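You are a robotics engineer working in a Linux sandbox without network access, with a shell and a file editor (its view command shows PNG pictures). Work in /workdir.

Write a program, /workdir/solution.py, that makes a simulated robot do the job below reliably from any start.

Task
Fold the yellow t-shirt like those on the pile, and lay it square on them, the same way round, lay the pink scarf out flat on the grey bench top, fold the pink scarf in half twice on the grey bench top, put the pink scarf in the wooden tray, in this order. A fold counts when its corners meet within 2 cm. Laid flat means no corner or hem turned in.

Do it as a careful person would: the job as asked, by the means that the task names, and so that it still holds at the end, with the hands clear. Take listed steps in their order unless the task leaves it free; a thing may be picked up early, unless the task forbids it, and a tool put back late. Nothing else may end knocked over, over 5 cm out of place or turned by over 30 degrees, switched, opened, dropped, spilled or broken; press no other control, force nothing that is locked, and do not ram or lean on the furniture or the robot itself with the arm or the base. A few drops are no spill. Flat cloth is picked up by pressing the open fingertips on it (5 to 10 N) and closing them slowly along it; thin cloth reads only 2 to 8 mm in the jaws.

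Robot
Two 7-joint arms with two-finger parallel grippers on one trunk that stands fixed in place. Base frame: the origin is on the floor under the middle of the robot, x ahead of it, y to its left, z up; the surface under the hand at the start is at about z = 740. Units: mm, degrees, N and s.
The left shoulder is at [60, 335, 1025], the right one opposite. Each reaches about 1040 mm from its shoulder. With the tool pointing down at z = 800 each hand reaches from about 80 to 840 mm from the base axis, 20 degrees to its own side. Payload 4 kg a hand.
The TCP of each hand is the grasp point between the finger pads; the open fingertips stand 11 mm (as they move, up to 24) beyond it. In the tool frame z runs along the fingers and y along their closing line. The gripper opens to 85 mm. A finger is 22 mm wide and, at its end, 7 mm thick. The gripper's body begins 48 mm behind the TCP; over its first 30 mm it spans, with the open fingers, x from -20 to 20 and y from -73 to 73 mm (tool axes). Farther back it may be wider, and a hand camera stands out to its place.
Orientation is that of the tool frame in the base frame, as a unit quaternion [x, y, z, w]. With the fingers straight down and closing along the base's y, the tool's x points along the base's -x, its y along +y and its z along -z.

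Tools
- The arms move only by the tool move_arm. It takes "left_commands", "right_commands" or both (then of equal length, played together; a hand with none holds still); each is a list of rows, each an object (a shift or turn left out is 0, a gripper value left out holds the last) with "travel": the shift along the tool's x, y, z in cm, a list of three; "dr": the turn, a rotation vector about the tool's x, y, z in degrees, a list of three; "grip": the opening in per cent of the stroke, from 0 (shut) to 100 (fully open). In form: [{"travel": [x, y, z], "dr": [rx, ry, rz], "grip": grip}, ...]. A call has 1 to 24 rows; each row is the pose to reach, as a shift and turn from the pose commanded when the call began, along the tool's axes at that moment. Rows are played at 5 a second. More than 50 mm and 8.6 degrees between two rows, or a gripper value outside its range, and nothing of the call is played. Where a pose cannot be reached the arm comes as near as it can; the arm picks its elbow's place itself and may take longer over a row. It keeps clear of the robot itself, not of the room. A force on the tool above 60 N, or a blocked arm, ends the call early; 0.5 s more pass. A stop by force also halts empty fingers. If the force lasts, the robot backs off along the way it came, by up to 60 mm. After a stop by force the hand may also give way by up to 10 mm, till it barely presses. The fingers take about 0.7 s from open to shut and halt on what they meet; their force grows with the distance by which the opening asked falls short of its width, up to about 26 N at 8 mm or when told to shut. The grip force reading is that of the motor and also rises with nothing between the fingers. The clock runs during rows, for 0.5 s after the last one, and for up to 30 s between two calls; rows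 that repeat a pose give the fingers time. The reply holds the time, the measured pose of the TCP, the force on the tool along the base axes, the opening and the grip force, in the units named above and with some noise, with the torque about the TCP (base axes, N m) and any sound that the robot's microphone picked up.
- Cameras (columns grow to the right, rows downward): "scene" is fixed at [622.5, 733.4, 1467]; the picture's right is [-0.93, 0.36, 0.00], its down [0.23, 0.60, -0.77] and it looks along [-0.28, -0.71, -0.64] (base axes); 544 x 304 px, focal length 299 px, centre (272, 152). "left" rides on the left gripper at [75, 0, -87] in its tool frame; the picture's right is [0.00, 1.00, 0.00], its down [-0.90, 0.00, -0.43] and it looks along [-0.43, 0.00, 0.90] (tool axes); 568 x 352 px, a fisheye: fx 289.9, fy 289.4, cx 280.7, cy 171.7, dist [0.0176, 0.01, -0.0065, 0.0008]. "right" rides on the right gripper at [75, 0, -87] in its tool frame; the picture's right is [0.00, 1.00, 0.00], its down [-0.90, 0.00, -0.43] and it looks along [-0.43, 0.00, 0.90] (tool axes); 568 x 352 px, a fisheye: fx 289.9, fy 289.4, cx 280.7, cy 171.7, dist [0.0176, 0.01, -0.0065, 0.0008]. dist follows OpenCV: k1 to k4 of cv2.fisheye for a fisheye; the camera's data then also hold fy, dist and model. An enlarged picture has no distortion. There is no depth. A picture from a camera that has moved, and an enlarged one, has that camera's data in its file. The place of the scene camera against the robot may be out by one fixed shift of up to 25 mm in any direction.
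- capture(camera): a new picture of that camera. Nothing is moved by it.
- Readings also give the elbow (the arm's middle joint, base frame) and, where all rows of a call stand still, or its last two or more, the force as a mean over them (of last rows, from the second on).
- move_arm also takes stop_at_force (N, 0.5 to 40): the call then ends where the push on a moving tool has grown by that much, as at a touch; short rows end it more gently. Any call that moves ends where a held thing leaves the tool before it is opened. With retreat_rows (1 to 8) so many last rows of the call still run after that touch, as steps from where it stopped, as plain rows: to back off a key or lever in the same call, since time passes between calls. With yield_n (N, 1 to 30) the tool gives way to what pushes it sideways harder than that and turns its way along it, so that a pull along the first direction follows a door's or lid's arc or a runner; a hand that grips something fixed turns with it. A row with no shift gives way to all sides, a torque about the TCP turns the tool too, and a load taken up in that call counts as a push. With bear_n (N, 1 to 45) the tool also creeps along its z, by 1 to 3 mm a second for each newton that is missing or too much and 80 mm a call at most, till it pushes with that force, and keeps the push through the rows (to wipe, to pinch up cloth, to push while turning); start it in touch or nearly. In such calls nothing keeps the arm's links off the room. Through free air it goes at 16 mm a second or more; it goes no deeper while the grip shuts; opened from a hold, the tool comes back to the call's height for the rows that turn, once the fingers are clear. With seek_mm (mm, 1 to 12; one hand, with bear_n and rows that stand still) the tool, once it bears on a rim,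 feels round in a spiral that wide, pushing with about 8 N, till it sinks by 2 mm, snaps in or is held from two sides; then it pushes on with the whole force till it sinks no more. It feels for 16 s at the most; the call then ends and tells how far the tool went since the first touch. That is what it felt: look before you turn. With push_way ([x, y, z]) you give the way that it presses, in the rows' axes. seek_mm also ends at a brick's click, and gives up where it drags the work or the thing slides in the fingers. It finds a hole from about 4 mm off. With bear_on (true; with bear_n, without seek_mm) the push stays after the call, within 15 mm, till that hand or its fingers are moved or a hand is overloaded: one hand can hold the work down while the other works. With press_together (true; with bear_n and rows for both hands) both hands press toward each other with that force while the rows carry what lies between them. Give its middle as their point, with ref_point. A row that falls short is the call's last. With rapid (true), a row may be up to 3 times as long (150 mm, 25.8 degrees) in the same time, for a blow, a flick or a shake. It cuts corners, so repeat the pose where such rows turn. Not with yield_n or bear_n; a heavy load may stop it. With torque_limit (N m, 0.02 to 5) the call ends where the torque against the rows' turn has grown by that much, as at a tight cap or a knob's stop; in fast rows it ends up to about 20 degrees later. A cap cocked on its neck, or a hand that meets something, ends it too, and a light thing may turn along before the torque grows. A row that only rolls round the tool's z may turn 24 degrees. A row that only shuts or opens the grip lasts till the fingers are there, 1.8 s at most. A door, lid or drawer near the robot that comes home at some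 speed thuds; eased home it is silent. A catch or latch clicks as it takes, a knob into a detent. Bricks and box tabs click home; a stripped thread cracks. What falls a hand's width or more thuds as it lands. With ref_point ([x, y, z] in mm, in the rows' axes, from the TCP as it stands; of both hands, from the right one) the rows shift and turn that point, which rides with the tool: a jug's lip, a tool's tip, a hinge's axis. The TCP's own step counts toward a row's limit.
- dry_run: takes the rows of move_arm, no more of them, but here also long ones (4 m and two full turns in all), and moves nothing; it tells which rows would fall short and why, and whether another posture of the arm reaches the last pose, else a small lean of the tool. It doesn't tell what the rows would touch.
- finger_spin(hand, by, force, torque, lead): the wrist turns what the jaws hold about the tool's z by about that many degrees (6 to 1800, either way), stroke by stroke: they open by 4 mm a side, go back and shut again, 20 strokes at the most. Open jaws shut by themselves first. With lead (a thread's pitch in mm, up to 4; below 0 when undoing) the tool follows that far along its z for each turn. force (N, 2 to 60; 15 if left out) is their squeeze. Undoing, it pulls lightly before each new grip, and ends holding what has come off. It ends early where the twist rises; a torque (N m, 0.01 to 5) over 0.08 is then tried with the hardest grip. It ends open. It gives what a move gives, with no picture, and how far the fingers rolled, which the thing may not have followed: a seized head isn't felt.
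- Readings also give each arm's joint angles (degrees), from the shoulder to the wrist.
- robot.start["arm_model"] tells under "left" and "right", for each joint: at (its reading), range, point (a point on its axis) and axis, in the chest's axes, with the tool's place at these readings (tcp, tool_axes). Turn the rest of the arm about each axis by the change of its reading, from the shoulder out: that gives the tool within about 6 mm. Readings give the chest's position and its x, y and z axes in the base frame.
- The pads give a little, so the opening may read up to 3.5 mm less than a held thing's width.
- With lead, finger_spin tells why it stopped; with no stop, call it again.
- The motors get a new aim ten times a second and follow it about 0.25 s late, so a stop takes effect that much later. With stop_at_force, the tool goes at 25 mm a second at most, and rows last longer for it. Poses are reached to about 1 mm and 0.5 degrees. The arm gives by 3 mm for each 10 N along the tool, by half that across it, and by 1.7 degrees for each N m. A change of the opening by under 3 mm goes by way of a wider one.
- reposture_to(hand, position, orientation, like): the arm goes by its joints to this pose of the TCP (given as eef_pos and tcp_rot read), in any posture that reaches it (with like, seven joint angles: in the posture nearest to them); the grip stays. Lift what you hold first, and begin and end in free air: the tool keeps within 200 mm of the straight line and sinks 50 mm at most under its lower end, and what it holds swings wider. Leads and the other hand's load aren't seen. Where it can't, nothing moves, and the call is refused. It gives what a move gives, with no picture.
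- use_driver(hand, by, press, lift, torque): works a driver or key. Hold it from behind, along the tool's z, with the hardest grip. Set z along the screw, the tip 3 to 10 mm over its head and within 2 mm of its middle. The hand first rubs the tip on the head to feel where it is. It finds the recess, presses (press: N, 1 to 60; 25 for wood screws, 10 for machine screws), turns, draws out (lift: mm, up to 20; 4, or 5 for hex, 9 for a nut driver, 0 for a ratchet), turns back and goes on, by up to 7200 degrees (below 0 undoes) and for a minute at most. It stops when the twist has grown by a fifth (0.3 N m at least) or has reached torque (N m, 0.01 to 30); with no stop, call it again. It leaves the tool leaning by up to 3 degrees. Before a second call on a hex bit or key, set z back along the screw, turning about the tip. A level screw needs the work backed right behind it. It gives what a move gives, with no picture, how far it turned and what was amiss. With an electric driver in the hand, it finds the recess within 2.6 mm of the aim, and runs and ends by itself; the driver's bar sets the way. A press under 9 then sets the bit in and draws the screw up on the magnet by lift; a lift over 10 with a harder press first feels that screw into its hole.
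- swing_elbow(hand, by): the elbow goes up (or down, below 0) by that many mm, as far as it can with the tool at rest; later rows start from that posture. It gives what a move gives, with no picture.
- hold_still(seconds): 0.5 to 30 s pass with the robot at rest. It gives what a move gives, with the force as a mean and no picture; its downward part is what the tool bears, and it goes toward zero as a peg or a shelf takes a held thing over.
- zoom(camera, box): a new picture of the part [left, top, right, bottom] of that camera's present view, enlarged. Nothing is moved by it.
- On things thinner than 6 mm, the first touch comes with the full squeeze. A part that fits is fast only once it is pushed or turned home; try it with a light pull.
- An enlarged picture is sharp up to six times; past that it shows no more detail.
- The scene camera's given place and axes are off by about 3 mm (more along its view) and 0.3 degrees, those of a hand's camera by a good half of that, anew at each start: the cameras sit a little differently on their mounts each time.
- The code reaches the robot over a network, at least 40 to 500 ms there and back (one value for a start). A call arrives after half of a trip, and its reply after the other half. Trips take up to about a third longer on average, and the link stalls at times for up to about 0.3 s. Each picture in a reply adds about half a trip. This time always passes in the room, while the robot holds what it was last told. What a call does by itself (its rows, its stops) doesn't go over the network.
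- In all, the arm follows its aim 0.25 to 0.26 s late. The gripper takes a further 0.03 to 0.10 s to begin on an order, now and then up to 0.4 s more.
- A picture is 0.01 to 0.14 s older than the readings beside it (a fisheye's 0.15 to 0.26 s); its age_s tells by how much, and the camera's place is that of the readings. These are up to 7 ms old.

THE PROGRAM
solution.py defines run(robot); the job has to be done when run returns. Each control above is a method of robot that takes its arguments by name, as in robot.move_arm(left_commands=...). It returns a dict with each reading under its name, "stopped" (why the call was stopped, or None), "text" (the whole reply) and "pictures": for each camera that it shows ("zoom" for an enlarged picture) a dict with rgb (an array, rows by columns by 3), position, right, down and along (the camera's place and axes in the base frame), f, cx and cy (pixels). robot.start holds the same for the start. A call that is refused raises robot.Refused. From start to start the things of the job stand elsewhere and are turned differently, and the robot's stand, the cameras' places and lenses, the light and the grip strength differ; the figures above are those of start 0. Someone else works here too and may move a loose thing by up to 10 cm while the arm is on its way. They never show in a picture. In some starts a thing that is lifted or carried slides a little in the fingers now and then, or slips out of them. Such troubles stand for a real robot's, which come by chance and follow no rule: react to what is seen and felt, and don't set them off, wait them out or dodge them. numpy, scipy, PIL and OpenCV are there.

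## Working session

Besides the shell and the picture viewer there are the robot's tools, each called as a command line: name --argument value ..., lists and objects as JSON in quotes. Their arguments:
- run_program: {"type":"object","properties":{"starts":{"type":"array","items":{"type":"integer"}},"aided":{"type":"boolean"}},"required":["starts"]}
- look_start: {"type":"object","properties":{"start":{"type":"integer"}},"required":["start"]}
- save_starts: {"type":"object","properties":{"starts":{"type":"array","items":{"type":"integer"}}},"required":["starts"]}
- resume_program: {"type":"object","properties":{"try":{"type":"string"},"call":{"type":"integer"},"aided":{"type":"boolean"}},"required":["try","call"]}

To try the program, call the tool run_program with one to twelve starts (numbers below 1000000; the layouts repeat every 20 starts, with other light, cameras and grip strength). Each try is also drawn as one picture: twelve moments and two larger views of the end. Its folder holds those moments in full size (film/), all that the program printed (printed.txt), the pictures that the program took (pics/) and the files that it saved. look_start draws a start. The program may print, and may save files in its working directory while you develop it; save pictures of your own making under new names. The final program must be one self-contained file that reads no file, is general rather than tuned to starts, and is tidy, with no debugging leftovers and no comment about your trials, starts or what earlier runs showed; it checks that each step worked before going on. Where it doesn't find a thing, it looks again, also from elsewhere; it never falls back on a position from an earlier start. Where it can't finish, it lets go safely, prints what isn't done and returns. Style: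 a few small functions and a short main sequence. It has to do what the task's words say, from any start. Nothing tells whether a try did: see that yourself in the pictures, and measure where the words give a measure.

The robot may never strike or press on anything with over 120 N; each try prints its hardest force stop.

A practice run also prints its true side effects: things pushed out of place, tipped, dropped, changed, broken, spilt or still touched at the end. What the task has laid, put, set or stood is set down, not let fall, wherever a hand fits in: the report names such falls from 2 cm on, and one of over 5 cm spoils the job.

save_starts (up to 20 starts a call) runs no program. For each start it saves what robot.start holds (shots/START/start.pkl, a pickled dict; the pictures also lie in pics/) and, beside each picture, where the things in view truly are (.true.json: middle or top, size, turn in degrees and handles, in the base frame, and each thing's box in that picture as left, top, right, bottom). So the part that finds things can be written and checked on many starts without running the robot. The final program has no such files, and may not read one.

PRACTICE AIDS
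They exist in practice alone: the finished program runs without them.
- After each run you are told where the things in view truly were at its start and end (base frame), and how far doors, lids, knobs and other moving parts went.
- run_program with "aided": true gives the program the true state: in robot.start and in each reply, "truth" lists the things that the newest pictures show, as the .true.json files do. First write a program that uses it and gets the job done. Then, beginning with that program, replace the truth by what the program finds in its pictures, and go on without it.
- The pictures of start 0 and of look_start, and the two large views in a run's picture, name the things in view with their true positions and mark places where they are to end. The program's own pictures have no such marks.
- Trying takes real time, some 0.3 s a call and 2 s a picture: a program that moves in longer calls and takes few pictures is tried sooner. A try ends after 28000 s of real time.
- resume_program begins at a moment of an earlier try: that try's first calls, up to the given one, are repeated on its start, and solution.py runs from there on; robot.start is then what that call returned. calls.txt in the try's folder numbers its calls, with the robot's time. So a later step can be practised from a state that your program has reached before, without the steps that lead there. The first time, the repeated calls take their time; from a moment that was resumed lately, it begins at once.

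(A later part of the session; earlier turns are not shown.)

```bash
cd /workdir && wc -l src/*.py | tail -70 && cat b.sh
```

```text
    29 src/e1.py
    46 src/e10.py
    38 src/e11.py
    61 src/e12.py
    72 src/e13.py
    79 src/e14.py
    74 src/e15.py
    26 src/e16.py
    84 src/e17.py
    22 src/e18.py
    96 src/e19.py
    29 src/e2.py
     6 src/e20.py
    40 src/e21.py
    10 src/e22.py
    21 src/e23.py
    25 src/e24.py
    26 src/e25.py
     5 src/e26.py
    11 src/e27.py
    30 src/e28.py
    32 src/e29.py
    27 src/e3.py
     4 src/e30.py
     6 src/e31.py
     4 src/e32.py
    16 src/e33.py
    13 src/e34.py
    10 src/e35.py
     7 src/e36.py
    12 src/e37.py
    11 src/e38.py
    17 src/e39.py
    20 src/e4.py
    21 src/e5.py
    45 src/e6.py
    32 src/e7.py
    66 src/e8.py
    31 src/e9.py
     5 src/ed.py
    24 src/fake.py
    14 src/flatc.py
   163 src/h.py
    17 src/kin.py
    75 src/lib.py
   172 src/m.py
    72 src/main.py
    17 src/mont.py
    10 src/peek.py
     3 src/pics.py
    18 src/pile.py
     6 src/raw.py
     9 src/res.py
   235 src/scarf.py
    13 src/seq.py
   101 src/shirt.py
     8 src/sides.py
     3 src/stack.py
    11 src/stage.py
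    24 src/strip.py
    28 src/tools.py
    21 src/tr.py
   123 src/v.py
    17 src/view.py
    11 src/w2.py
    10 src/w3.py
    13 src/w4.py
    19 src/w5.py
    24 src/w6.py
  2747 total
#!/bin/bash
cd /workdir; cat src/m.py src/v.py src/h.py src/shirt.py src/scarf.py src/main.py ${1:+src/dev.py} "${@/#/src/}" > solution.py; python3 -m pyflakes solution.py 2>/dev/null | grep -v "imported but\|redefinition"; python3 -c "import ast;ast.parse(open('solution.py').read())"
```

```bash
cd /workdir && cat src/scarf.py
```

```text
# ---------------------------------------------------------------- the scarf

SCARF = 166 * np.array([[-1, 1], [-1, -1], [1, -1], [1, 1]])
TRAY_FLOOR, TRAY_RIM = 746.0, 768.0


def slide(arms, hand, pose, to, turn):
    """Presses the fingertips on the cloth and draws it along the bench."""
    arms.move({hand: lowest_at(pose, BENCH + 110)}, step=FAST)
    arms.move({hand: lowest_at(pose, BENCH + 45)})
    press(arms, {hand: pose}, BENCH, 5)
    arms.move({hand: lowest_at(within_reach(hand, arms.at(hand, to, yaw=pose[3] + turn, lean=0)), BENCH - 1)}, step=25)


def work_jaws(arms, hands, gaps, shift=None):
    """Takes the jaws through these openings with the fingertips at one height; a shift by hand keeps one finger still."""
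    arms.move(*({h: arms.at(h, arms.pose[h][:2] + (shift[h] * (gap - arms.pose[h][6]) / 2 if shift else 0),
                            arms.pose[h][2] + shortening(arms.pose[h][6]) - shortening(gap), gap=gap) for h in hands} for gap in gaps))


def unpinch(arms, hands, gap, shift=None):
    """Lets go by spreading the fingertips on the cloth, which smooths the pinch out."""
    press(arms, {h: arms.pose[h] for h in hands}, BENCH, 4)
    work_jaws(arms, hands, np.linspace(0, gap, 7)[1:], shift)
    arms.move({h: arms.at(h, z=BENCH + 60) for h in hands})


def jaws_at_hem(arms, hand, outline, corner, way, face):
    """The pose for pinching the hem a little way from a corner, anticlockwise (way 1) or clockwise (-1)."""
    i = (np.argmin(norm(outline - corner.xy, axis=1)) + 11 * way) % len(outline)
    hem = chords(outline, 8, 8)[i]
    return jaws(arms, hand, outline[i] + 18 * left_of(hem), bearing(hem), face)


def near_corner(outline, hand):
    return max(corners(outline), key=lambda corner: SIDE[hand] * corner.xy[1] - 0.5 * corner.xy[0])


def pinch_heap(arms, place, heap):
    """Slides the heap's near right corner off, which draws the near hem out, and pinches that hem."""
    corner = near_corner(heap, "right")
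    hand, xy = HANDS[int(norm(corner.xy - SHOULDER["right"][:2]) < 720)], corner.xy - 46 * heading(corner.out)
    to = vec(xy[0] + 15, np.clip(xy[1] - 230, place[1] - 140, 110))
    arms.move({other(hand): aside(arms, other(hand), xy if hand == "right" else to)}, step=FAST)
    slide(arms, hand, jaws(arms, hand, xy, corner.out + 90, -SIDE[hand] * 70), to, -15)
    heap, _ = find(arms, "pink", to + [10, 130], 400)
    pinch(arms, {h: jaws_at_hem(arms, h, heap, near_corner(heap, h), SIDE[h], 0) for h in HANDS}, heap.mean(0))
    return 1


def pinch_best_hem(arms, outline, square, toward):
    """Pinches the hem that lies a given way, or else a straight one opposite a turned-in one.
    Tells whether the scarf lies beyond that hem (1) or before it (-1)."""
    hems = [np.linspace(square[i - 1], square[i], 5) for i in range(4)]
    faults = np.array([misses(outline, hem).mean() - hem[2] @ toward for hem in hems])
    i = np.argmin(faults - 0.5 * np.roll(faults, 2))
    inward = bearing(square[i] - square[i - 1]) + 90
    way = 1 if abs(wrap(inward - natural(square.mean(0)))) < 90 else -1
    ends = [min(corners(outline), key=lambda corner: norm(corner.xy - square[j])) for j in (i - 1, i)][::way]
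    poses = {h: jaws_at_hem(arms, h, outline, end, way * SIDE[h], wrap(inward + 90 - 90 * way)) for h, end in zip(HANDS, ends)}
    pinch(arms, poses, outline.mean(0))
    return way


def lay_flat(arms, place, face, way):
    """Stretches the hem between the hands and draws the hanging scarf out over the bench."""
    carry(arms, abreast(arms, place, face, 60 * way, 350))
    arms.raise_elbows()
    width = stretch(arms, 300) - 3
    path = ((210, 335), (195, 290), (0, 100), (-120, 45), (-150, 30), (-148, 20))
    carry(arms, *(abreast(arms, place, face, ahead * way, z, width) for ahead, z in path))
    closing = {h: heading(arms.pose[h][3] + 90) for h in HANDS}
    unpinch(arms, HANDS, 48, {h: closing[h] * np.sign(closing[h] @ (arms.pose[h][:2] - place)) for h in HANDS})


def spread_scarf(arms, place, side, xy):
    """Lays the scarf out, now and then on its other face, till no corner or hem is turned in; gives its outline."""
    face, toward = natural(place) - 20 * side, vec(0, 0)
    for lays in range(10):
        outline, _ = find(arms, "pink", xy, 460)
        share, middle, angle = fit(SCARF, outline)
        square = placed(SCARF, middle, angle)
        if share > 0.9 - lays / 100 and misses(outline, square).max() < 12.5:
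            return outline
        way = pinch_best_hem(arms, outline, square, toward) if share > 0.33 else pinch_heap(arms, place, outline)
        turn_over = lays % 4 == 3
        lay_flat(arms, place, face, -way if turn_over else way)
        xy, toward = place, -way * turn_over * heading(face)
    raise Mishap("the scarf does not lie flat")


def midline(outline, near, insets):
    """For each hand the point on the line that halves the cloth, so far inside its edge, and the bearing across that line."""
    middle, angle, _ = rectangle(outline, near)
    along, across = placed(outline - middle, 0, -angle).T
    points = {}
    for hand, inset in zip(HANDS, insets):
        out = (SIDE[hand] * across[abs(along) < 20]).max() - inset
        ends = along[abs(SIDE[hand] * across - out + 15) < 15]
        check(len(ends) and ends.min() < 0 < ends.max(), "the scarf lies askew")
        points[hand] = placed([(np.median(ends[ends > 0]) + np.median(ends[ends < 0])) / 2, SIDE[hand] * out], middle, angle)
    return points, angle


def fold_under(arms, place, face, width, path):
    """Lifts the scarf by the line between the hands till both halves hang, and lays them down together."""
    carry(arms, raised(arms, 40, width), raised(arms, 170, width), abreast(arms, place, face, path[0][0] + 5, 180, width), step=30)
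    arms.raise_elbows()
    carry(arms, *(abreast(arms, place, face, ahead, z, width, lean) for ahead, z, lean in path), step=30)
    let_go(arms, face + 180)


def fold_once(arms, place, side, flat):
    face = natural(place) + 70 * side
    points, angle = midline(flat, face, (18, 18))
    pinch(arms, {h: jaws(arms, h, points[h], angle, angle - 90 * side) for h in HANDS}, flat.mean(0))
    path = ((130, 146, 0), (65, 118, 6), (0, 76, 18), (-50, 35, 30), (-85, 12, 30))
    fold_under(arms, place + [0, 40 * side], face, stretch(arms, span(arms) + 20), path)
    return find(arms, "pink", place, 400)[0]


def holds_two_layers(arms, hand):
    return 2.3 < arms.last[hand + "_width"] < 6.5


def pinch_both_layers(arms, side, half):
    """One hand pinches the crease; the other shuts on the pleat that rises at the hems as the crease is drawn away."""
    points, angle = midline(half, natural(half.mean(0)) - 20 * side, (19, 12)[::side])
    at_hems, at_crease = HANDS[::side]
    away = -side * heading(angle + 90)
    crease = jaws(arms, at_crease, points[at_crease], angle, angle + 90 * SIDE[at_crease], gap=48)
    waiting, astride = (jaws(arms, at_hems, points[at_hems] + by * away, angle, angle + 90 * SIDE[at_hems], gap=52) for by in (-30, 0))
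    arms.move({at_crease: lowest_at(crease, BENCH + 110)}, {at_hems: lowest_at(waiting, BENCH + 110)}, step=FAST)
    arms.raise_elbows()
    check(arms.move({at_crease: lowest_at(crease, BENCH + 40), at_hems: lowest_at(waiting, BENCH + 65)}), "the scarf is out of reach")
    press(arms, {at_crease: crease}, BENCH, 7)
    shut(arms, [at_crease])
    if holds_two_layers(arms, at_crease):
        raise_pleat(arms, side, astride, away)
        shut_on_arch(arms, at_hems, arms.pose[at_hems])


def raise_pleat(arms, side, astride, away):
    """The open fingers start the pleat in the middle of the hems and keep it upright while it grows."""
    at_hems, at_crease = HANDS[::side]
    path = ((0, 55, 52), (0, 10, 52), (0, 4, 52), (0, 4, 52), (0, 4, 43), (0, 4, 34), (0, 4, 34), (0, 4, 34), (0, 10, 34), (15, 10, 30), (30, 10, 26))
    goals = [{at_hems: lowest_at(vec(astride[:2] + by * away, astride[2:6], gap), BENCH + z),
              at_crease: arms.at(at_crease, arms.pose[at_crease][:2] + by * away, BENCH + 32)} for by, z, gap in path]
    arms.move(*goals, {at_crease: lowest_at(goals[-1][at_crease], BENCH + 18)}, step=15)


def shut_on_arch(arms, hand, pose):
    arms.move(*({hand: vec(pose[:2], BENCH + 8, pose[3:6], gap)} for gap in (pose[6], pose[6], 0)), step=15)


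def fold_again(arms, place, side, half):
    for _ in range(5):
        pinch_both_layers(arms, side, half)
        if all(holds_two_layers(arms, h) for h in HANDS):
            path = ((190, 160, 0), (110, 122, 6), (-30, 105, 15), (-72, 48, 30), (-97, 12, 30))
            fold_under(arms, place, 0, span(arms) - 2, path)
            return find(arms, "pink", place, 300, hand="left")[0]
        closed = [h for h in HANDS if arms.pose[h][6] == 0]
        unpinch(arms, closed, 82 if len(closed) == 2 else 56)
        half, _ = find(arms, "pink", half.mean(0), 400, hand=closed[::side][-1])
    raise Mishap("the two layers of the scarf cannot be pinched up together")


def square_corners(arms, side, packet):
    """Brings the four loose corners together by closing the jaws round them."""
    middle, face, _ = rectangle(packet)
    corner = packet[np.argmin(packet @ heading(face + 45 * side))]
    diagonal = unit(middle - corner)
    pose = jaws(arms, "left", corner + (norm(packet - corner, axis=1).max() - 4) * diagonal, bearing(diagonal) + 90, -20, gap=85)
    arms.move({"left": lowest_at(pose, BENCH + 60)}, step=FAST)
    arms.raise_elbows()
    press(arms, {"left": pose}, BENCH, 4)
    work_jaws(arms, ["left"], [*np.linspace(85, 18, 9)[1:], *[18] * 5, 32, 40])
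    return find(arms, "pink", middle, 300, hand="left")[0]


def find_tray(arms, xy):
    """The rectangle round the tray, with the bearing of its right side."""
    for height in (480, 560, 420):
        tray = rectangle(find(arms, "brown", xy, height, hand="left", z=TRAY_RIM)[0], -90)
        if abs(tray[2] - 240).max() < 25:
            return tray
    raise Mishap("the tray is not to be seen")


def bring_beside_tray(arms, side, xy, tray_xy):
    """Slides the folded scarf along till its last crease faces the tray; gives the rectangles round both."""
    face = 0
    for _ in range(4):
        tray = find_tray(arms, tray_xy)
        middle, face, size = packet = rectangle(find(arms, "pink", xy, 300, hand="left")[0], face)
        xy, turn = placed([165 + size[0] / 2, 6 * side], *tray[:2]), tray[1] - face
        if norm(middle - xy) < 20 and abs(turn) < 15:
            return packet, tray
        slide(arms, "left", jaws(arms, "left", middle, face + 45, face - 45, gap=85), xy, turn)
        face += turn
    raise Mishap("the scarf cannot be brought beside the tray")


def scoop_crease(arms, edge, inward):
    """One finger pins all the layers while the other pushes the crease up against it."""
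    for gap in (33, 36, 39):
        pose = jaws(arms, "left", edge + (gap / 2 - 9) * heading(inward), inward, 0, 1.5 * heading(inward), gap)
        arms.move({"left": lowest_at(pose, BENCH + 60)}, step=FAST)
        arms.raise_elbows()
        press(arms, {"left": pose}, BENCH, 12)
        work_jaws(arms, ["left"], [gap * 2 / 3, gap / 3, 0, 0, 0, 0], {"left": -1.2 * heading(inward)})
        arms.move({"left": arms.at("left", z=BENCH + 60)}, step=25)
        if holds(arms, "left"):
            return
    raise Mishap("the folded scarf cannot be pinched up")


def put_in_tray(arms, side, packet, tray):
    """Takes the last crease, lifts it over the rim and lays the scarf down with the loose corners trailing."""
    middle, face, size = packet
    scoop_crease(arms, placed([-size[0] / 2, -38 * side], middle, face), face)
    yaw = arms.pose["left"][3] + tray[1] - face
    path = ((138, 79), (62, 74), (2, 49), (-48, 26), (-68, 11))
    carry(arms, *({"left": arms.at("left", placed([ahead, -32 * side], *tray[:2]), TRAY_FLOOR + z, yaw, 0)} for ahead, z in path), step=25)
    let_go(arms, tray[1] + 180, ["left"], 20)
    return find(arms, "pink", tray[0], 300, hand="left", z=TRAY_FLOOR + 4)[0]


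def folded_to(outline, size, slack):
    """Whether a folded piece is no larger than it is when its corners meet, and not crumpled either."""
    excess = np.sort(rectangle(outline)[2]) - size
    return excess.min() > -12 and excess.sum() < slack
```

```bash
cd /workdir && cat src/e39.py src/e38.py src/main.py src/devs.py src/res.py
```

```text
def _run(robot):
    A = resumed(robot, (90,-90), HANDS); w = span(A); place = vec(575,-117); ORDER[:] = [3,0,1,2]
    V = nextvar(['roll slow','roll','fast']); print('>>', V)
    def see(n):
        side(A, vec(A.pose['left'][0]+20, -30, 750), 25); print('>>', n, R0(own()[[3,0,1,2]]-vec(A.pose['left'][:2],740)))
    def P(a,z,lean,dip):
        g = abreast(A, place, 0, a, z, (w*w-dip*dip)**.5, lean); g['right'][2] -= dip
        for h in HANDS: g[h][5] += np.degrees(dip/w)
        return g
    path = ((195,180,0,30),(150,150,3,30),(100,132,6,25),(50,120,9,10),(-30,105,15,0),(-72,48,30,0),(-97,12,30,0))
    if V == 'roll slow':
        for p in path: A.move(P(*p), step=30); see(p)
    elif V == 'roll': A.move(*[P(*p) for p in path], step=30)
    else:
        A.move(P(195,155,0,0), step=30); A.move(P(70,118,8,0), P(-30,105,15,0), step=135); see('down'); A.move(*[P(*p) for p in path[-2:]], step=30)
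    let_go(A, 180)
    o = find(A,'pink',place,300,hand='left')[0]; rep('fold2', 0, o)
K = START % 12
def shirt_to_pile(*a): pass
def scarf_to_tray(*a): pass
SHIFT, INSET = (-4,0,4)[K%3], (12,7)[K%2]
VARIANT = dict(shift=SHIFT, inset=INSET); TRIES = 1
if SHIFT == 0: FORCE[0] = 1
_mid = midline
def midline(o, near, insets):
    if 12 not in insets: return _mid(o, near, insets)
    i = insets.index(12); P, a = _mid(o, near, [INSET if v == 12 else v for v in insets]); P[HANDS[1-i]] += SHIFT*heading(a)
    return P, a


# ---------------------------------------------------------------- the job

TRIES = 3


def survey(arms, colour):
    """The outline of a thing, from the first pictures if they show it."""
    seen = [TopView(arms.robot.start["pictures"][h], 0, BENCH + 25, 900).outline(colour) for h in HANDS]
    seen = [outline for outline in seen if outline is not None]
    return max(seen, key=lambda outline: cv2.contourArea(np.float32(outline))) if seen else find(arms, colour, (560, 0), 540)[0]


def shirt_to_pile(arms, place, xy, pile):
    fold_sides(arms, place, *spread_shirt(arms, place, xy))
    pile = folded_shirt(find(arms, "teal", pile, 440, z=PILE_TOP)[0])
    lay_on_pile(arms, find(arms, "yellow", place - [40, 0], 500)[0], pile)
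    middle, neck, size = rectangle(find(arms, "yellow", pile[0], 440, z=PILE_TOP + 14)[0], pile[1])
    check(norm(middle - pile[0]) < 35 and abs(neck - pile[1]) < 15 and abs(size - pile[2]).max() < 55, "the t-shirt does not lie square on the pile")


def fold_scarf(arms, place, xy, tray):
    side = free_side(place)
    half = fold_once(arms, place, side, spread_scarf(arms, place, side, xy))
    check(folded_to(half, (170, 339), 12), "the corners do not meet after the first fold")
    return fold_again(arms, vec(575, min(tray[1] - 360, 60)), side, half)


def neaten(arms, side, packet):
    for _ in range(TRIES):
        packet = square_corners(arms, side, packet)
        if folded_to(packet, (172, 172), 9):
            return packet
    raise Mishap("the corners do not meet after the second fold")


def scarf_to_tray(arms, side, xy, tray):
    packet, tray = bring_beside_tray(arms, side, xy, tray)
    packet = put_in_tray(arms, side, packet, tray)
    check(abs(placed(packet - tray[0], 0, -tray[1])).max() < 125, "the scarf is not inside the tray")
    check(folded_to(packet, (172, 172), 16), "the scarf lies in the tray, but its corners no longer meet")


def attempt(step, arms, place, xy, *more):
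    """Does a step with the cloth that lies at xy; after a mishap sets the cloth down at the free place and begins again."""
    for _ in range(TRIES - 1):
        try:
            return step(arms, place, xy, *more)
        except (Mishap, arms.robot.Refused):
            set_down(arms, place)
            xy = place
    return step(arms, place, xy, *more)


def run(robot):
    arms, place = Arms(robot), vec(540, 0)
    to_do = ["fold the t-shirt and lay it on the pile", "lay the scarf flat and fold it twice", "put the folded scarf in the tray"]
    try:
        shirt, pile, scarf = (survey(arms, colour) for colour in ("yellow", "teal", "pink"))
        tray = find_tray(arms, (450, scarf[:, 1].mean()))[0]
        place = vec(540, np.clip(0, pile[:, 1].max() + 210, tray[1] - 335))
        attempt(shirt_to_pile, arms, place, shirt.mean(0), pile.mean(0))
        to_do.pop(0)
        place = vec(552, np.clip(0, pile[:, 1].max() + 235, tray[1] - 402))
        packet = neaten(arms, free_side(place), attempt(fold_scarf, arms, place, scarf.mean(0), tray))
        to_do.pop(0)
        scarf_to_tray(arms, free_side(place), packet.mean(0), tray)
    except (Mishap, robot.Refused) as trouble:
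        print(f"Not done: {'; '.join(to_do)} ({trouble}).")
        with contextlib.suppress(robot.Refused):
            set_down(arms, place)
ORDER = []
def rep(n, f, o=None):
    if 'pink scarf' not in TRUTH: return print('>>', n, o is None or R0(rectangle(o,f)[2]))
    q = own(); d = placed(q[:,:2]-q[:,:2].mean(0), 0, -f); i = ORDER or [0,1,2,3]
    print('>>', n, '' if o is None else R0(rectangle(o,f)[2]), R0(d[i]), 'z', R0(q[i,2]-740), 'max %d'%max(norm(a-b) for a in d for b in d))
_fit = fit
def fit(shape, o):
    sc, org, ang = _fit(shape, o)
    if shape is SCARF:
        F = natural(org)-20*(1 if org[1]<30 else -1); Q = placed(SCARF, org, F+wrap(ang-F,90))
        print('flat %.2f'%sc, R0(misses(o,Q)), TRUTH.get('pink scarf',{}).get('lies_open',''))
    return sc, org, ang
_fo = fold_once
def fold_once(A, place, s, o):
    m, a, _ = rectangle(o, natural(place)+70*s); Q = placed(SCARF, m, a)
    if 'pink scarf' in TRUTH: ORDER[:] = [np.argmin(norm(own()[:,:2]-p,axis=1)) for p in Q[[3,0,1,2]]][::s]
    o = _fo(A, place, s, o); rep('fold1', natural(place)+70*s, o); return o
def _after(name, label, face):
    f = globals()[name]
    def g(A, *a):
        o = f(A, *a); rep(label, face, o)
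        if label == 'tray': T = a[2]; print('off', R0(placed(rectangle(o)[0]-T[0],0,-T[1])), round(rectangle(o,T[1])[1]-T[1]))
        return o
    globals()[name] = g
_after('fold_again','fold2',0); _after('square_corners','square',0); _after('put_in_tray','tray',-90)
def peek(A, n, hand, f=None):
    A.robot.zoom(camera=hand, box=[130,110,430,350]); rep(n, facing(A) if f is None else f)
_soa = shut_on_arch
def shut_on_arch(A, hand, pose):
    peek(A, 'arch', hand)
    _soa(A, hand, pose); log(A, 'work_jaws_shut')
    if PEEK: peek(A, 'shut', hand)
_carry = carry
def carry(A, *g, **k):
    _carry(A, *g, **k)
    if PEEK and span(A) < 160 and A.pose['left'][2] > 890: side(A, A.pose['left'][:3]-[0,60,70]); rep('hung', facing(A))
PEEK = False
class Mishap(Exception):
    def __init__(s, m): super().__init__(m); print('MISHAP', m)
_run = run
def run(robot):
    print(time.ctime(), 'variant', VARIANT); _run(Spy(robot)); print(time.ctime())
_find = find
def find(A, *a, **k):
    if A.last['clock'] > LIMIT: raise SystemExit
    return _find(A, *a, **k)
LIMIT = 1e9; VARIANT = ''
FORCE = [0]
_h2 = holds_two_layers
def holds_two_layers(A, h):
    print('>> w', h, A.last[h+'_width']); return _h2(A, h) and FORCE[0] != sum(A.pose[k][6]==0 for k in HANDS)
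_pbl = pinch_both_layers
def pinch_both_layers(A, s, half):
    if len(FORCE) > 1: FORCE[0] = 0; rep('again', rectangle(half, natural(half.mean(0))+70*s)[1], half); print('>> undo')
    FORCE.append(0); return _pbl(A, s, half)
_sc = scoop_crease
def scoop_crease(A, *a):
    _sc(A, *a); log(A, 'pinch', ['left'])
def nextvar(V):
    i = int(open('/workdir/cnt').read())
    return V[(int(os.path.basename(os.getcwd())[:3])-i) % len(V)]
def resumed(robot, yaws, shut_hands=()):
    A = Arms.__new__(Arms); A.robot, A.last = robot, dict(robot.start)
    A.pose = {h: A.measured(h, y) for h, y in zip(HANDS, yaws)}
    for h in shut_hands: A.pose[h][6] = 0
    return A
LONG = ((190, 160, 0), (110, 122, 6), (-30, 105, 15), (-72, 48, 30), (-97, 12, 30))
```

```bash
cd /workdir && cat src/m.py src/h.py
```

```text
import contextlib
import itertools
from collections import namedtuple

import cv2
import numpy as np
from scipy.ndimage import maximum_filter1d
from scipy.spatial import cKDTree
from scipy.spatial.transform import Rotation as Rot

HANDS = ("left", "right")
SIDE = {"left": 1, "right": -1}
SHOULDER = {"left": np.array([60.0, 335.0, 1025.0]), "right": np.array([60.0, -335.0, 1025.0])}
UPPER_ARM, FOREARM, HAND, FINGERTIP = 421.0, 314.0, 334.0, 24.0
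BENCH = 740.0
DOWN = Rot.from_quat([1, 0, 0, 0])
norm = np.linalg.norm


# ---------------------------------------------------------------- geometry

def vec(*parts):
    return np.hstack(parts).astype(float)


def unit(v):
    return np.asarray(v, float) / (norm(v) + 1e-9)


def left_of(v):
    return vec(-v[1], v[0])


def bearing(v):
    return np.degrees(np.arctan2(v[1], v[0]))


def heading(degrees):
    return vec(np.cos(np.radians(degrees)), np.sin(np.radians(degrees)))


def wrap(angle, period=360):
    return (angle + period / 2) % period - period / 2


# ---------------------------------------------------------------- moving

def attitude(pose):
    """A pose is x, y, z of the shut fingertips, yaw, the fingers' lean toward x and y, and the opening."""
    return Rot.from_rotvec([pose[5], -pose[4], 0], degrees=True) * Rot.from_euler("z", pose[3], degrees=True) * DOWN


def tcp(pose):
    return pose[:3] - attitude(pose).apply([0, 0, FINGERTIP])


def shortening(gap):
    """How far the fingertips draw back as they open."""
    return 13 * (max(gap - 14, 0) / 71) ** 2.15


def lowest_at(pose, z):
    """The pose, raised or lowered so that the lowest corner of the fingers is at height z."""
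    wide = pose[6] / 2 + 7
    corners = attitude(pose).apply([[x, y, -shortening(pose[6])] for x in (-11, 11) for y in (-wide, wide)])
    return vec(pose[:2], z - corners[:, 2].min(), pose[3:])


def within_reach(hand, pose):
    """The pose, with the fingers leaning as far as the arm needs to get there."""
    pose = pose.copy()
    out = unit((pose[:3] - SHOULDER[hand])[:2])
    for _ in range(85):
        along = attitude(pose).apply([0, 0, 1])
        wrist = pose[:3] - HAND * along - SHOULDER[hand]
        d = norm(wrist)
        if d < 262:
            pose[4:6] -= out
            continue
        if norm((wrist + SHOULDER[hand])[:2]) < 268:
            pose[4:6] -= unit(pose[:2])
            continue
        if d < UPPER_ARM + FOREARM - 18:
            slope = np.arcsin(wrist[2] / d) - np.arccos(np.clip((d * d + FOREARM**2 - UPPER_ARM**2) / (2 * d * FOREARM), -1, 1))
            if along @ vec(np.cos(slope) * unit(wrist[:2]), np.sin(slope)) > np.cos(np.radians(108)):
                break
        pose[4:6] += out
    return pose


class Arms:
    """Moves the hands through poses given in the base frame."""

    def __init__(self, robot):
        self.robot, self.last = robot, dict(robot.start)
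        self.pose = {h: self.measured(h, -100 * SIDE[h] * np.sign(self.last[h + "_joint angles"][6])) for h in HANDS}
        for hand in HANDS:
            self.reposture(hand, self.at(hand, yaw=0))

    def measured(self, hand, yaw_near):
        turn = Rot.from_quat(self.last[hand + "_tcp_rot"])
        along = turn.apply([0, 0, 1])
        lean = unit(along[:2]) * np.degrees(np.arccos(np.clip(-along[2], -1, 1)))
        yaw = bearing((Rot.from_rotvec([-lean[1], lean[0], 0], degrees=True) * turn).apply([1, 0, 0]))
        return vec(self.last[hand + "_eef_pos"] + FINGERTIP * along, yaw_near + wrap(yaw - yaw_near), lean, self.last[hand + "_width"])

    def at(self, hand, xy=None, z=None, yaw=None, lean=None, gap=None):
        pose = self.pose[hand].copy()
        for part, value in ((slice(0, 2), xy), (2, z), (3, yaw), (slice(4, 6), lean), (6, gap)):
            if value is not None:
                pose[part] = value
        return pose

    def rows(self, hand, poses):
        start, back = tcp(self.pose[hand]), attitude(self.pose[hand]).inv()
        return [{"travel": (back.apply(tcp(p) - start) / 10).tolist(), "dr": (back * attitude(p)).as_rotvec(degrees=True).tolist(),
                 "grip": float(np.clip(p[6] / 0.85, 0, 100))} for p in poses]

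    def plan(self, goals, step, turn):
        """The goals, cut into steps that are short enough for a row each."""
        path = {h: [self.pose[h]] for goal in goals for h in goal}
        for goal in goals:
            ends = {h: within_reach(h, goal[h]) if h in goal else path[h][-1] for h in path}
            fewest = max(int(max(norm((ends[h] - path[h][-1])[:3]) / step, norm((ends[h] - path[h][-1])[3:6]) / turn)) for h in path) + 1
            for n in range(fewest, fewest + 40):
                legs = {h: [within_reach(h, vec(p[:6], ends[h][6])) for p in np.linspace(path[h][-1], ends[h], n + 1)[1:]] for h in path}
                if all(np.degrees((attitude(a).inv() * attitude(b)).magnitude()) <= turn for h in path for a, b in zip(path[h][-1:] + legs[h], legs[h])):
                    break
            else:
                legs = {h: list(np.linspace(path[h][-1], ends[h], 2 * fewest + 1)[1:]) for h in path}
            for h in path:
                path[h] += legs[h]
        return [dict(zip(path, poses)) for poses in zip(*path.values())][1:]

    def elbow_inward(self, hand):
        wrist = self.pose[hand][:3] - attitude(self.pose[hand]).apply([0, 0, HAND]) - SHOULDER[hand]
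        return -SIDE[hand] * (self.last[hand + "_elbow"] - SHOULDER[hand])[:2] @ left_of(unit(wrist[:2]))

    def reposture(self, hand, pose):
        """Goes to a pose in free air by the joints, to end with the elbow up and the joints far from their limits."""
        out = bearing(pose[:2] - SHOULDER[hand][:2])
        like = vec(-SIDE[hand] * out, 20, 0, 85, 0, 80, SIDE[hand] * (out - pose[3]))
        with contextlib.suppress(self.robot.Refused):
            self.last.update(self.robot.reposture_to(hand=hand, position=tcp(pose).tolist(), orientation=attitude(pose).as_quat().tolist(), like=like.tolist()))
            self.pose[hand] = pose

    def raise_elbows(self, beyond=80):
        for hand in HANDS:
            if abs(self.last[hand + "_joint angles"][0]) > 130 and self.pose[hand][2] > BENCH + 100 and self.pose[hand][6] > 0:
                self.reposture(hand, self.pose[hand])
            if self.elbow_inward(hand) > beyond:
                self.last.update(self.robot.swing_elbow(hand=hand, by=float(self.elbow_inward(hand) ** 2 / 520)))

    def move(self, *goals, step=45.0, hitches=2, **options):
        """Goes through the goals, each a pose by hand, passing over a few steps that fall short. Tells whether it got to the end."""
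        rapid = step > 46
        steps = self.plan(goals, step, 25 if rapid else 8.4)
        for first in range(0, len(steps), 24):
            part = steps[first:first + 24]
            commands = {h + "_commands": self.rows(h, [poses[h] for poses in part]) for h in part[0]}
            self.last.update(self.robot.move_arm(**commands, **options, **({"rapid": True} if rapid else {})))
            if self.last["stopped"] or "out of reach" in self.last["text"]:
                break
            self.pose.update(part[-1])
        else:
            return True
        self.pose.update({h: vec(self.measured(h, pose[3])[:6], part[-1][h][6]) for h, pose in part[len(part) // 2].items()})
        if self.last["stopped"] or not hitches:
            return False
        self.raise_elbows(60)
        reached = first + np.argmin([sum(norm((pose - self.pose[h])[:6]) for h, pose in poses.items()) for poses in part])
        return self.move(*(steps[reached + 2:] or steps[-1:]), step=step, hitches=hitches - 1, **options)


# ---------------------------------------------------------------- handling cloth

FAST = 110.0


class Mishap(Exception):
    """A step did not work and has to be begun again."""


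def check(good, otherwise):
    if not good:
        raise Mishap(otherwise)


def other(hand):
    return HANDS[hand == "left"]


def holds(arms, hand):
    return arms.pose[hand][6] == 0 and 0.8 < arms.last[hand + "_width"] < 22


def aside(arms, hand, xy):
    """The pose in which an idle hand waits while the other works at a place."""
    return arms.at(hand, (450, SIDE[hand] * np.clip(SIDE[hand] * xy[1] + 420, 120, 480)), 1040, 0, 0, 85)


def look(arms, xy, height, hand=None, z=BENCH + 3):
    """Looks down on a place with one hand's camera; the other hand, if it is empty, moves out of the picture."""
    hand = hand or HANDS[int(xy[1] < 0)]
    goal, idle = {hand: arms.at(hand, (np.clip(xy[0] - 60, 400, 650), xy[1]), BENCH + height, 0, (15, 0), 85)}, other(hand)
    if not holds(arms, idle):
        goal[idle] = aside(arms, idle, xy)
    arms.move({h: arms.at(h, z=max(arms.pose[h][2], BENCH + 130)) for h in goal}, goal, goal, step=FAST)
    return TopView(arms.robot.zoom(camera=hand, box=[130, 0, 430, 260])["pictures"]["zoom"], xy[1], z)


def find(arms, colour, xy, height, whole=True, **options):
    """The outline of the thing of that colour, and the view of it. Looks again from elsewhere till it shows whole."""
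    elsewhere = [(560, 0), (560, -450), (560, 450)]
    while True:
        view = look(arms, xy, height, **options)
        outline = view.outline(colour)
        if whole and outline is not None and not view.shows_all(outline):
            view = look(arms, outline.mean(0), min(height + 120, 560), **options)
            outline = view.outline(colour)
        if outline is not None:
            return outline, view
        check(elsewhere, f"nothing {colour} is to be seen")
        xy, height = elsewhere.pop(0), 540


def jaws(arms, hand, xy, closing, yaw_near=None, lean=0, gap=45):
    """The pose with the open fingers over a place, closing along a bearing; to reach far they lean so that both stay level."""
    yaw_near = SIDE[hand] * 15 if yaw_near is None else yaw_near
    pose = arms.at(hand, xy, BENCH, yaw_near + wrap(closing - 90 - yaw_near, 180), lean, gap)
    gain = heading(pose[3]) @ unit(xy - SHOULDER[hand][:2])
    for _ in range(35):
        if abs(gain) > 0.3 and norm(within_reach(hand, pose) - pose) > 0:
            pose[4:6] += np.sign(gain) * heading(pose[3])
    return within_reach(hand, pose)


def press(arms, poses, floor, force):
    """Lowers the fingertips till they bear on what lies there with about that force."""
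    arms.move(*({h: lowest_at(p, floor + z) for h, p in poses.items()} for z in (20, 10, 5, 2, 2 - force / 2)), stop_at_force=20)
    check(all(arms.pose[h][2] < lowest_at(p, floor + 11)[2] for h, p in poses.items()), "something is in the way of the fingers")
    for _ in range(4):
        lacking = {h: force - arms.last[h + "_force"][2] for h in poses}
        if max(map(abs, lacking.values())) < 3:
            break
        arms.move({h: arms.at(h, z=arms.pose[h][2] - lacking[h] / 2.2) for h in poses})


def shut(arms, hands):
    """Shuts the jaws along the cloth; two hands come together by the length that they gather from between them."""
    between = heading(facing(arms) + 90)
    shift = {h: vec(-SIDE[h] * (len(hands) - 1) * 0.4 * arms.pose[h][6] * abs(heading(arms.pose[h][3] + 90) @ between) * between,
                    shortening(arms.pose[h][6])) for h in hands}
    arms.move(*({h: vec(arms.pose[h][:3] + min(part, 1) * shift[h] + [0, 0, part], arms.pose[h][3:6], 0) for h in hands}
                for part in np.linspace(0.3, 2.1, 7)))


def pinch(arms, poses, inside, floor=BENCH, above=110):
    """Pinches the cloth up; a hand that comes up empty tries again nearer to a point inside."""
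    empty = dict(poses)
    arms.move({h: lowest_at(p, floor + above) for h, p in poses.items()}, step=FAST)
    arms.raise_elbows()
    for _ in range(3):
        check(arms.move({h: lowest_at(empty[h], floor + 45) if h in empty else arms.at(h, z=floor + 12) for h in poses}), "the cloth is out of reach")
        press(arms, empty, floor, 7)
        shut(arms, empty)
        up = {h: arms.at(h, z=floor + 60) for h in poses}
        if not arms.move(up, step=25):
            arms.move(up, step=25)
        empty = {h: vec(p[:2] + 7 * unit(inside - p[:2]), p[2:]) for h, p in {**poses, **empty}.items() if not holds(arms, h)}
        if not empty:
            return
    raise Mishap("the cloth cannot be pinched up")


def carry(arms, *goals, step=45.0):
    """Moves, and checks that the shut hands still hold the cloth."""
    arrived = arms.move(*goals, step=step)
    check(all(holds(arms, h) for h in HANDS if arms.pose[h][6] == 0), "the cloth slipped out of the fingers")
    check(arrived, "the arms could not carry the cloth all the way")


def let_go(arms, away, hands=HANDS, gap=30):
    """Opens the jaws a little while they draw off the cloth along a bearing."""
    arms.move(*({h: arms.at(h, arms.pose[h][:2] + off * heading(away), arms.pose[h][2] + up, gap=gap) for h in hands}
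                for off, up in ((0.27 * gap, 3), (gap / 2, 6), (0.67 * gap, 12), (gap, 40), (gap, 80))))


def set_down(arms, place):
    """Lowers whatever the hands hold on to the free part of the bench and lets go of it."""
    holding = [h for h in HANDS if holds(arms, h)]
    for hand in set(HANDS) - set(holding):
        arms.move({hand: arms.at(hand, gap=60)}, {hand: arms.at(hand, z=max(arms.pose[hand][2], 1000), gap=60)},
                  {hand: arms.at(hand, (450, place[1] + SIDE[hand] * 400), 1040, 0, 0, 60)})
    if holding:
        arms.move({h: arms.at(h, z=BENCH + 400) for h in holding})
        for ahead, height in ((-80, 480), (120, 15)):
            arms.move(abreast(arms, place, 0, ahead, height) if len(holding) == 2 else
                      {h: arms.at(h, place + [ahead, 0], BENCH + height, 0, 0) for h in holding})
        let_go(arms, 0, holding, 60)


def natural(xy):
    """The bearing that two hands side by side face most easily at a place."""
    return np.mean([bearing(xy - SHOULDER[h][:2]) for h in HANDS])


def free_side(place):
    """1 where two hands at a place can turn to the left more freely, else -1."""
    return 1 if place[1] < 0 else -1


def span(arms):
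    return norm((arms.pose["left"] - arms.pose["right"])[:2])


def facing(arms):
    return wrap(bearing(arms.pose["left"] - arms.pose["right"]) - 90)


def abreast(arms, origin, face, ahead, height, width=None, lean=0):
    """Both hands side by side, facing and leaning along a bearing, so far ahead of a point and so high above the bench."""
    half, turn = (width or span(arms)) / 2 * heading(face + 90), wrap(face - facing(arms))
    return {h: arms.at(h, origin + ahead * heading(face) + SIDE[h] * half, BENCH + height, arms.pose[h][3] + turn, lean * heading(face))
            for h in HANDS}


def raised(arms, height, width=None):
    return abreast(arms, (arms.pose["left"] + arms.pose["right"])[:2] / 2, facing(arms), 0, height, width)


def stretch(arms, most):
    """Draws the hands apart till the cloth between them is taut, and gives their distance."""
    arms.move(raised(arms, arms.pose["left"][2] - BENCH, most), step=8, stop_at_force=1.5)
    return span(arms)
```

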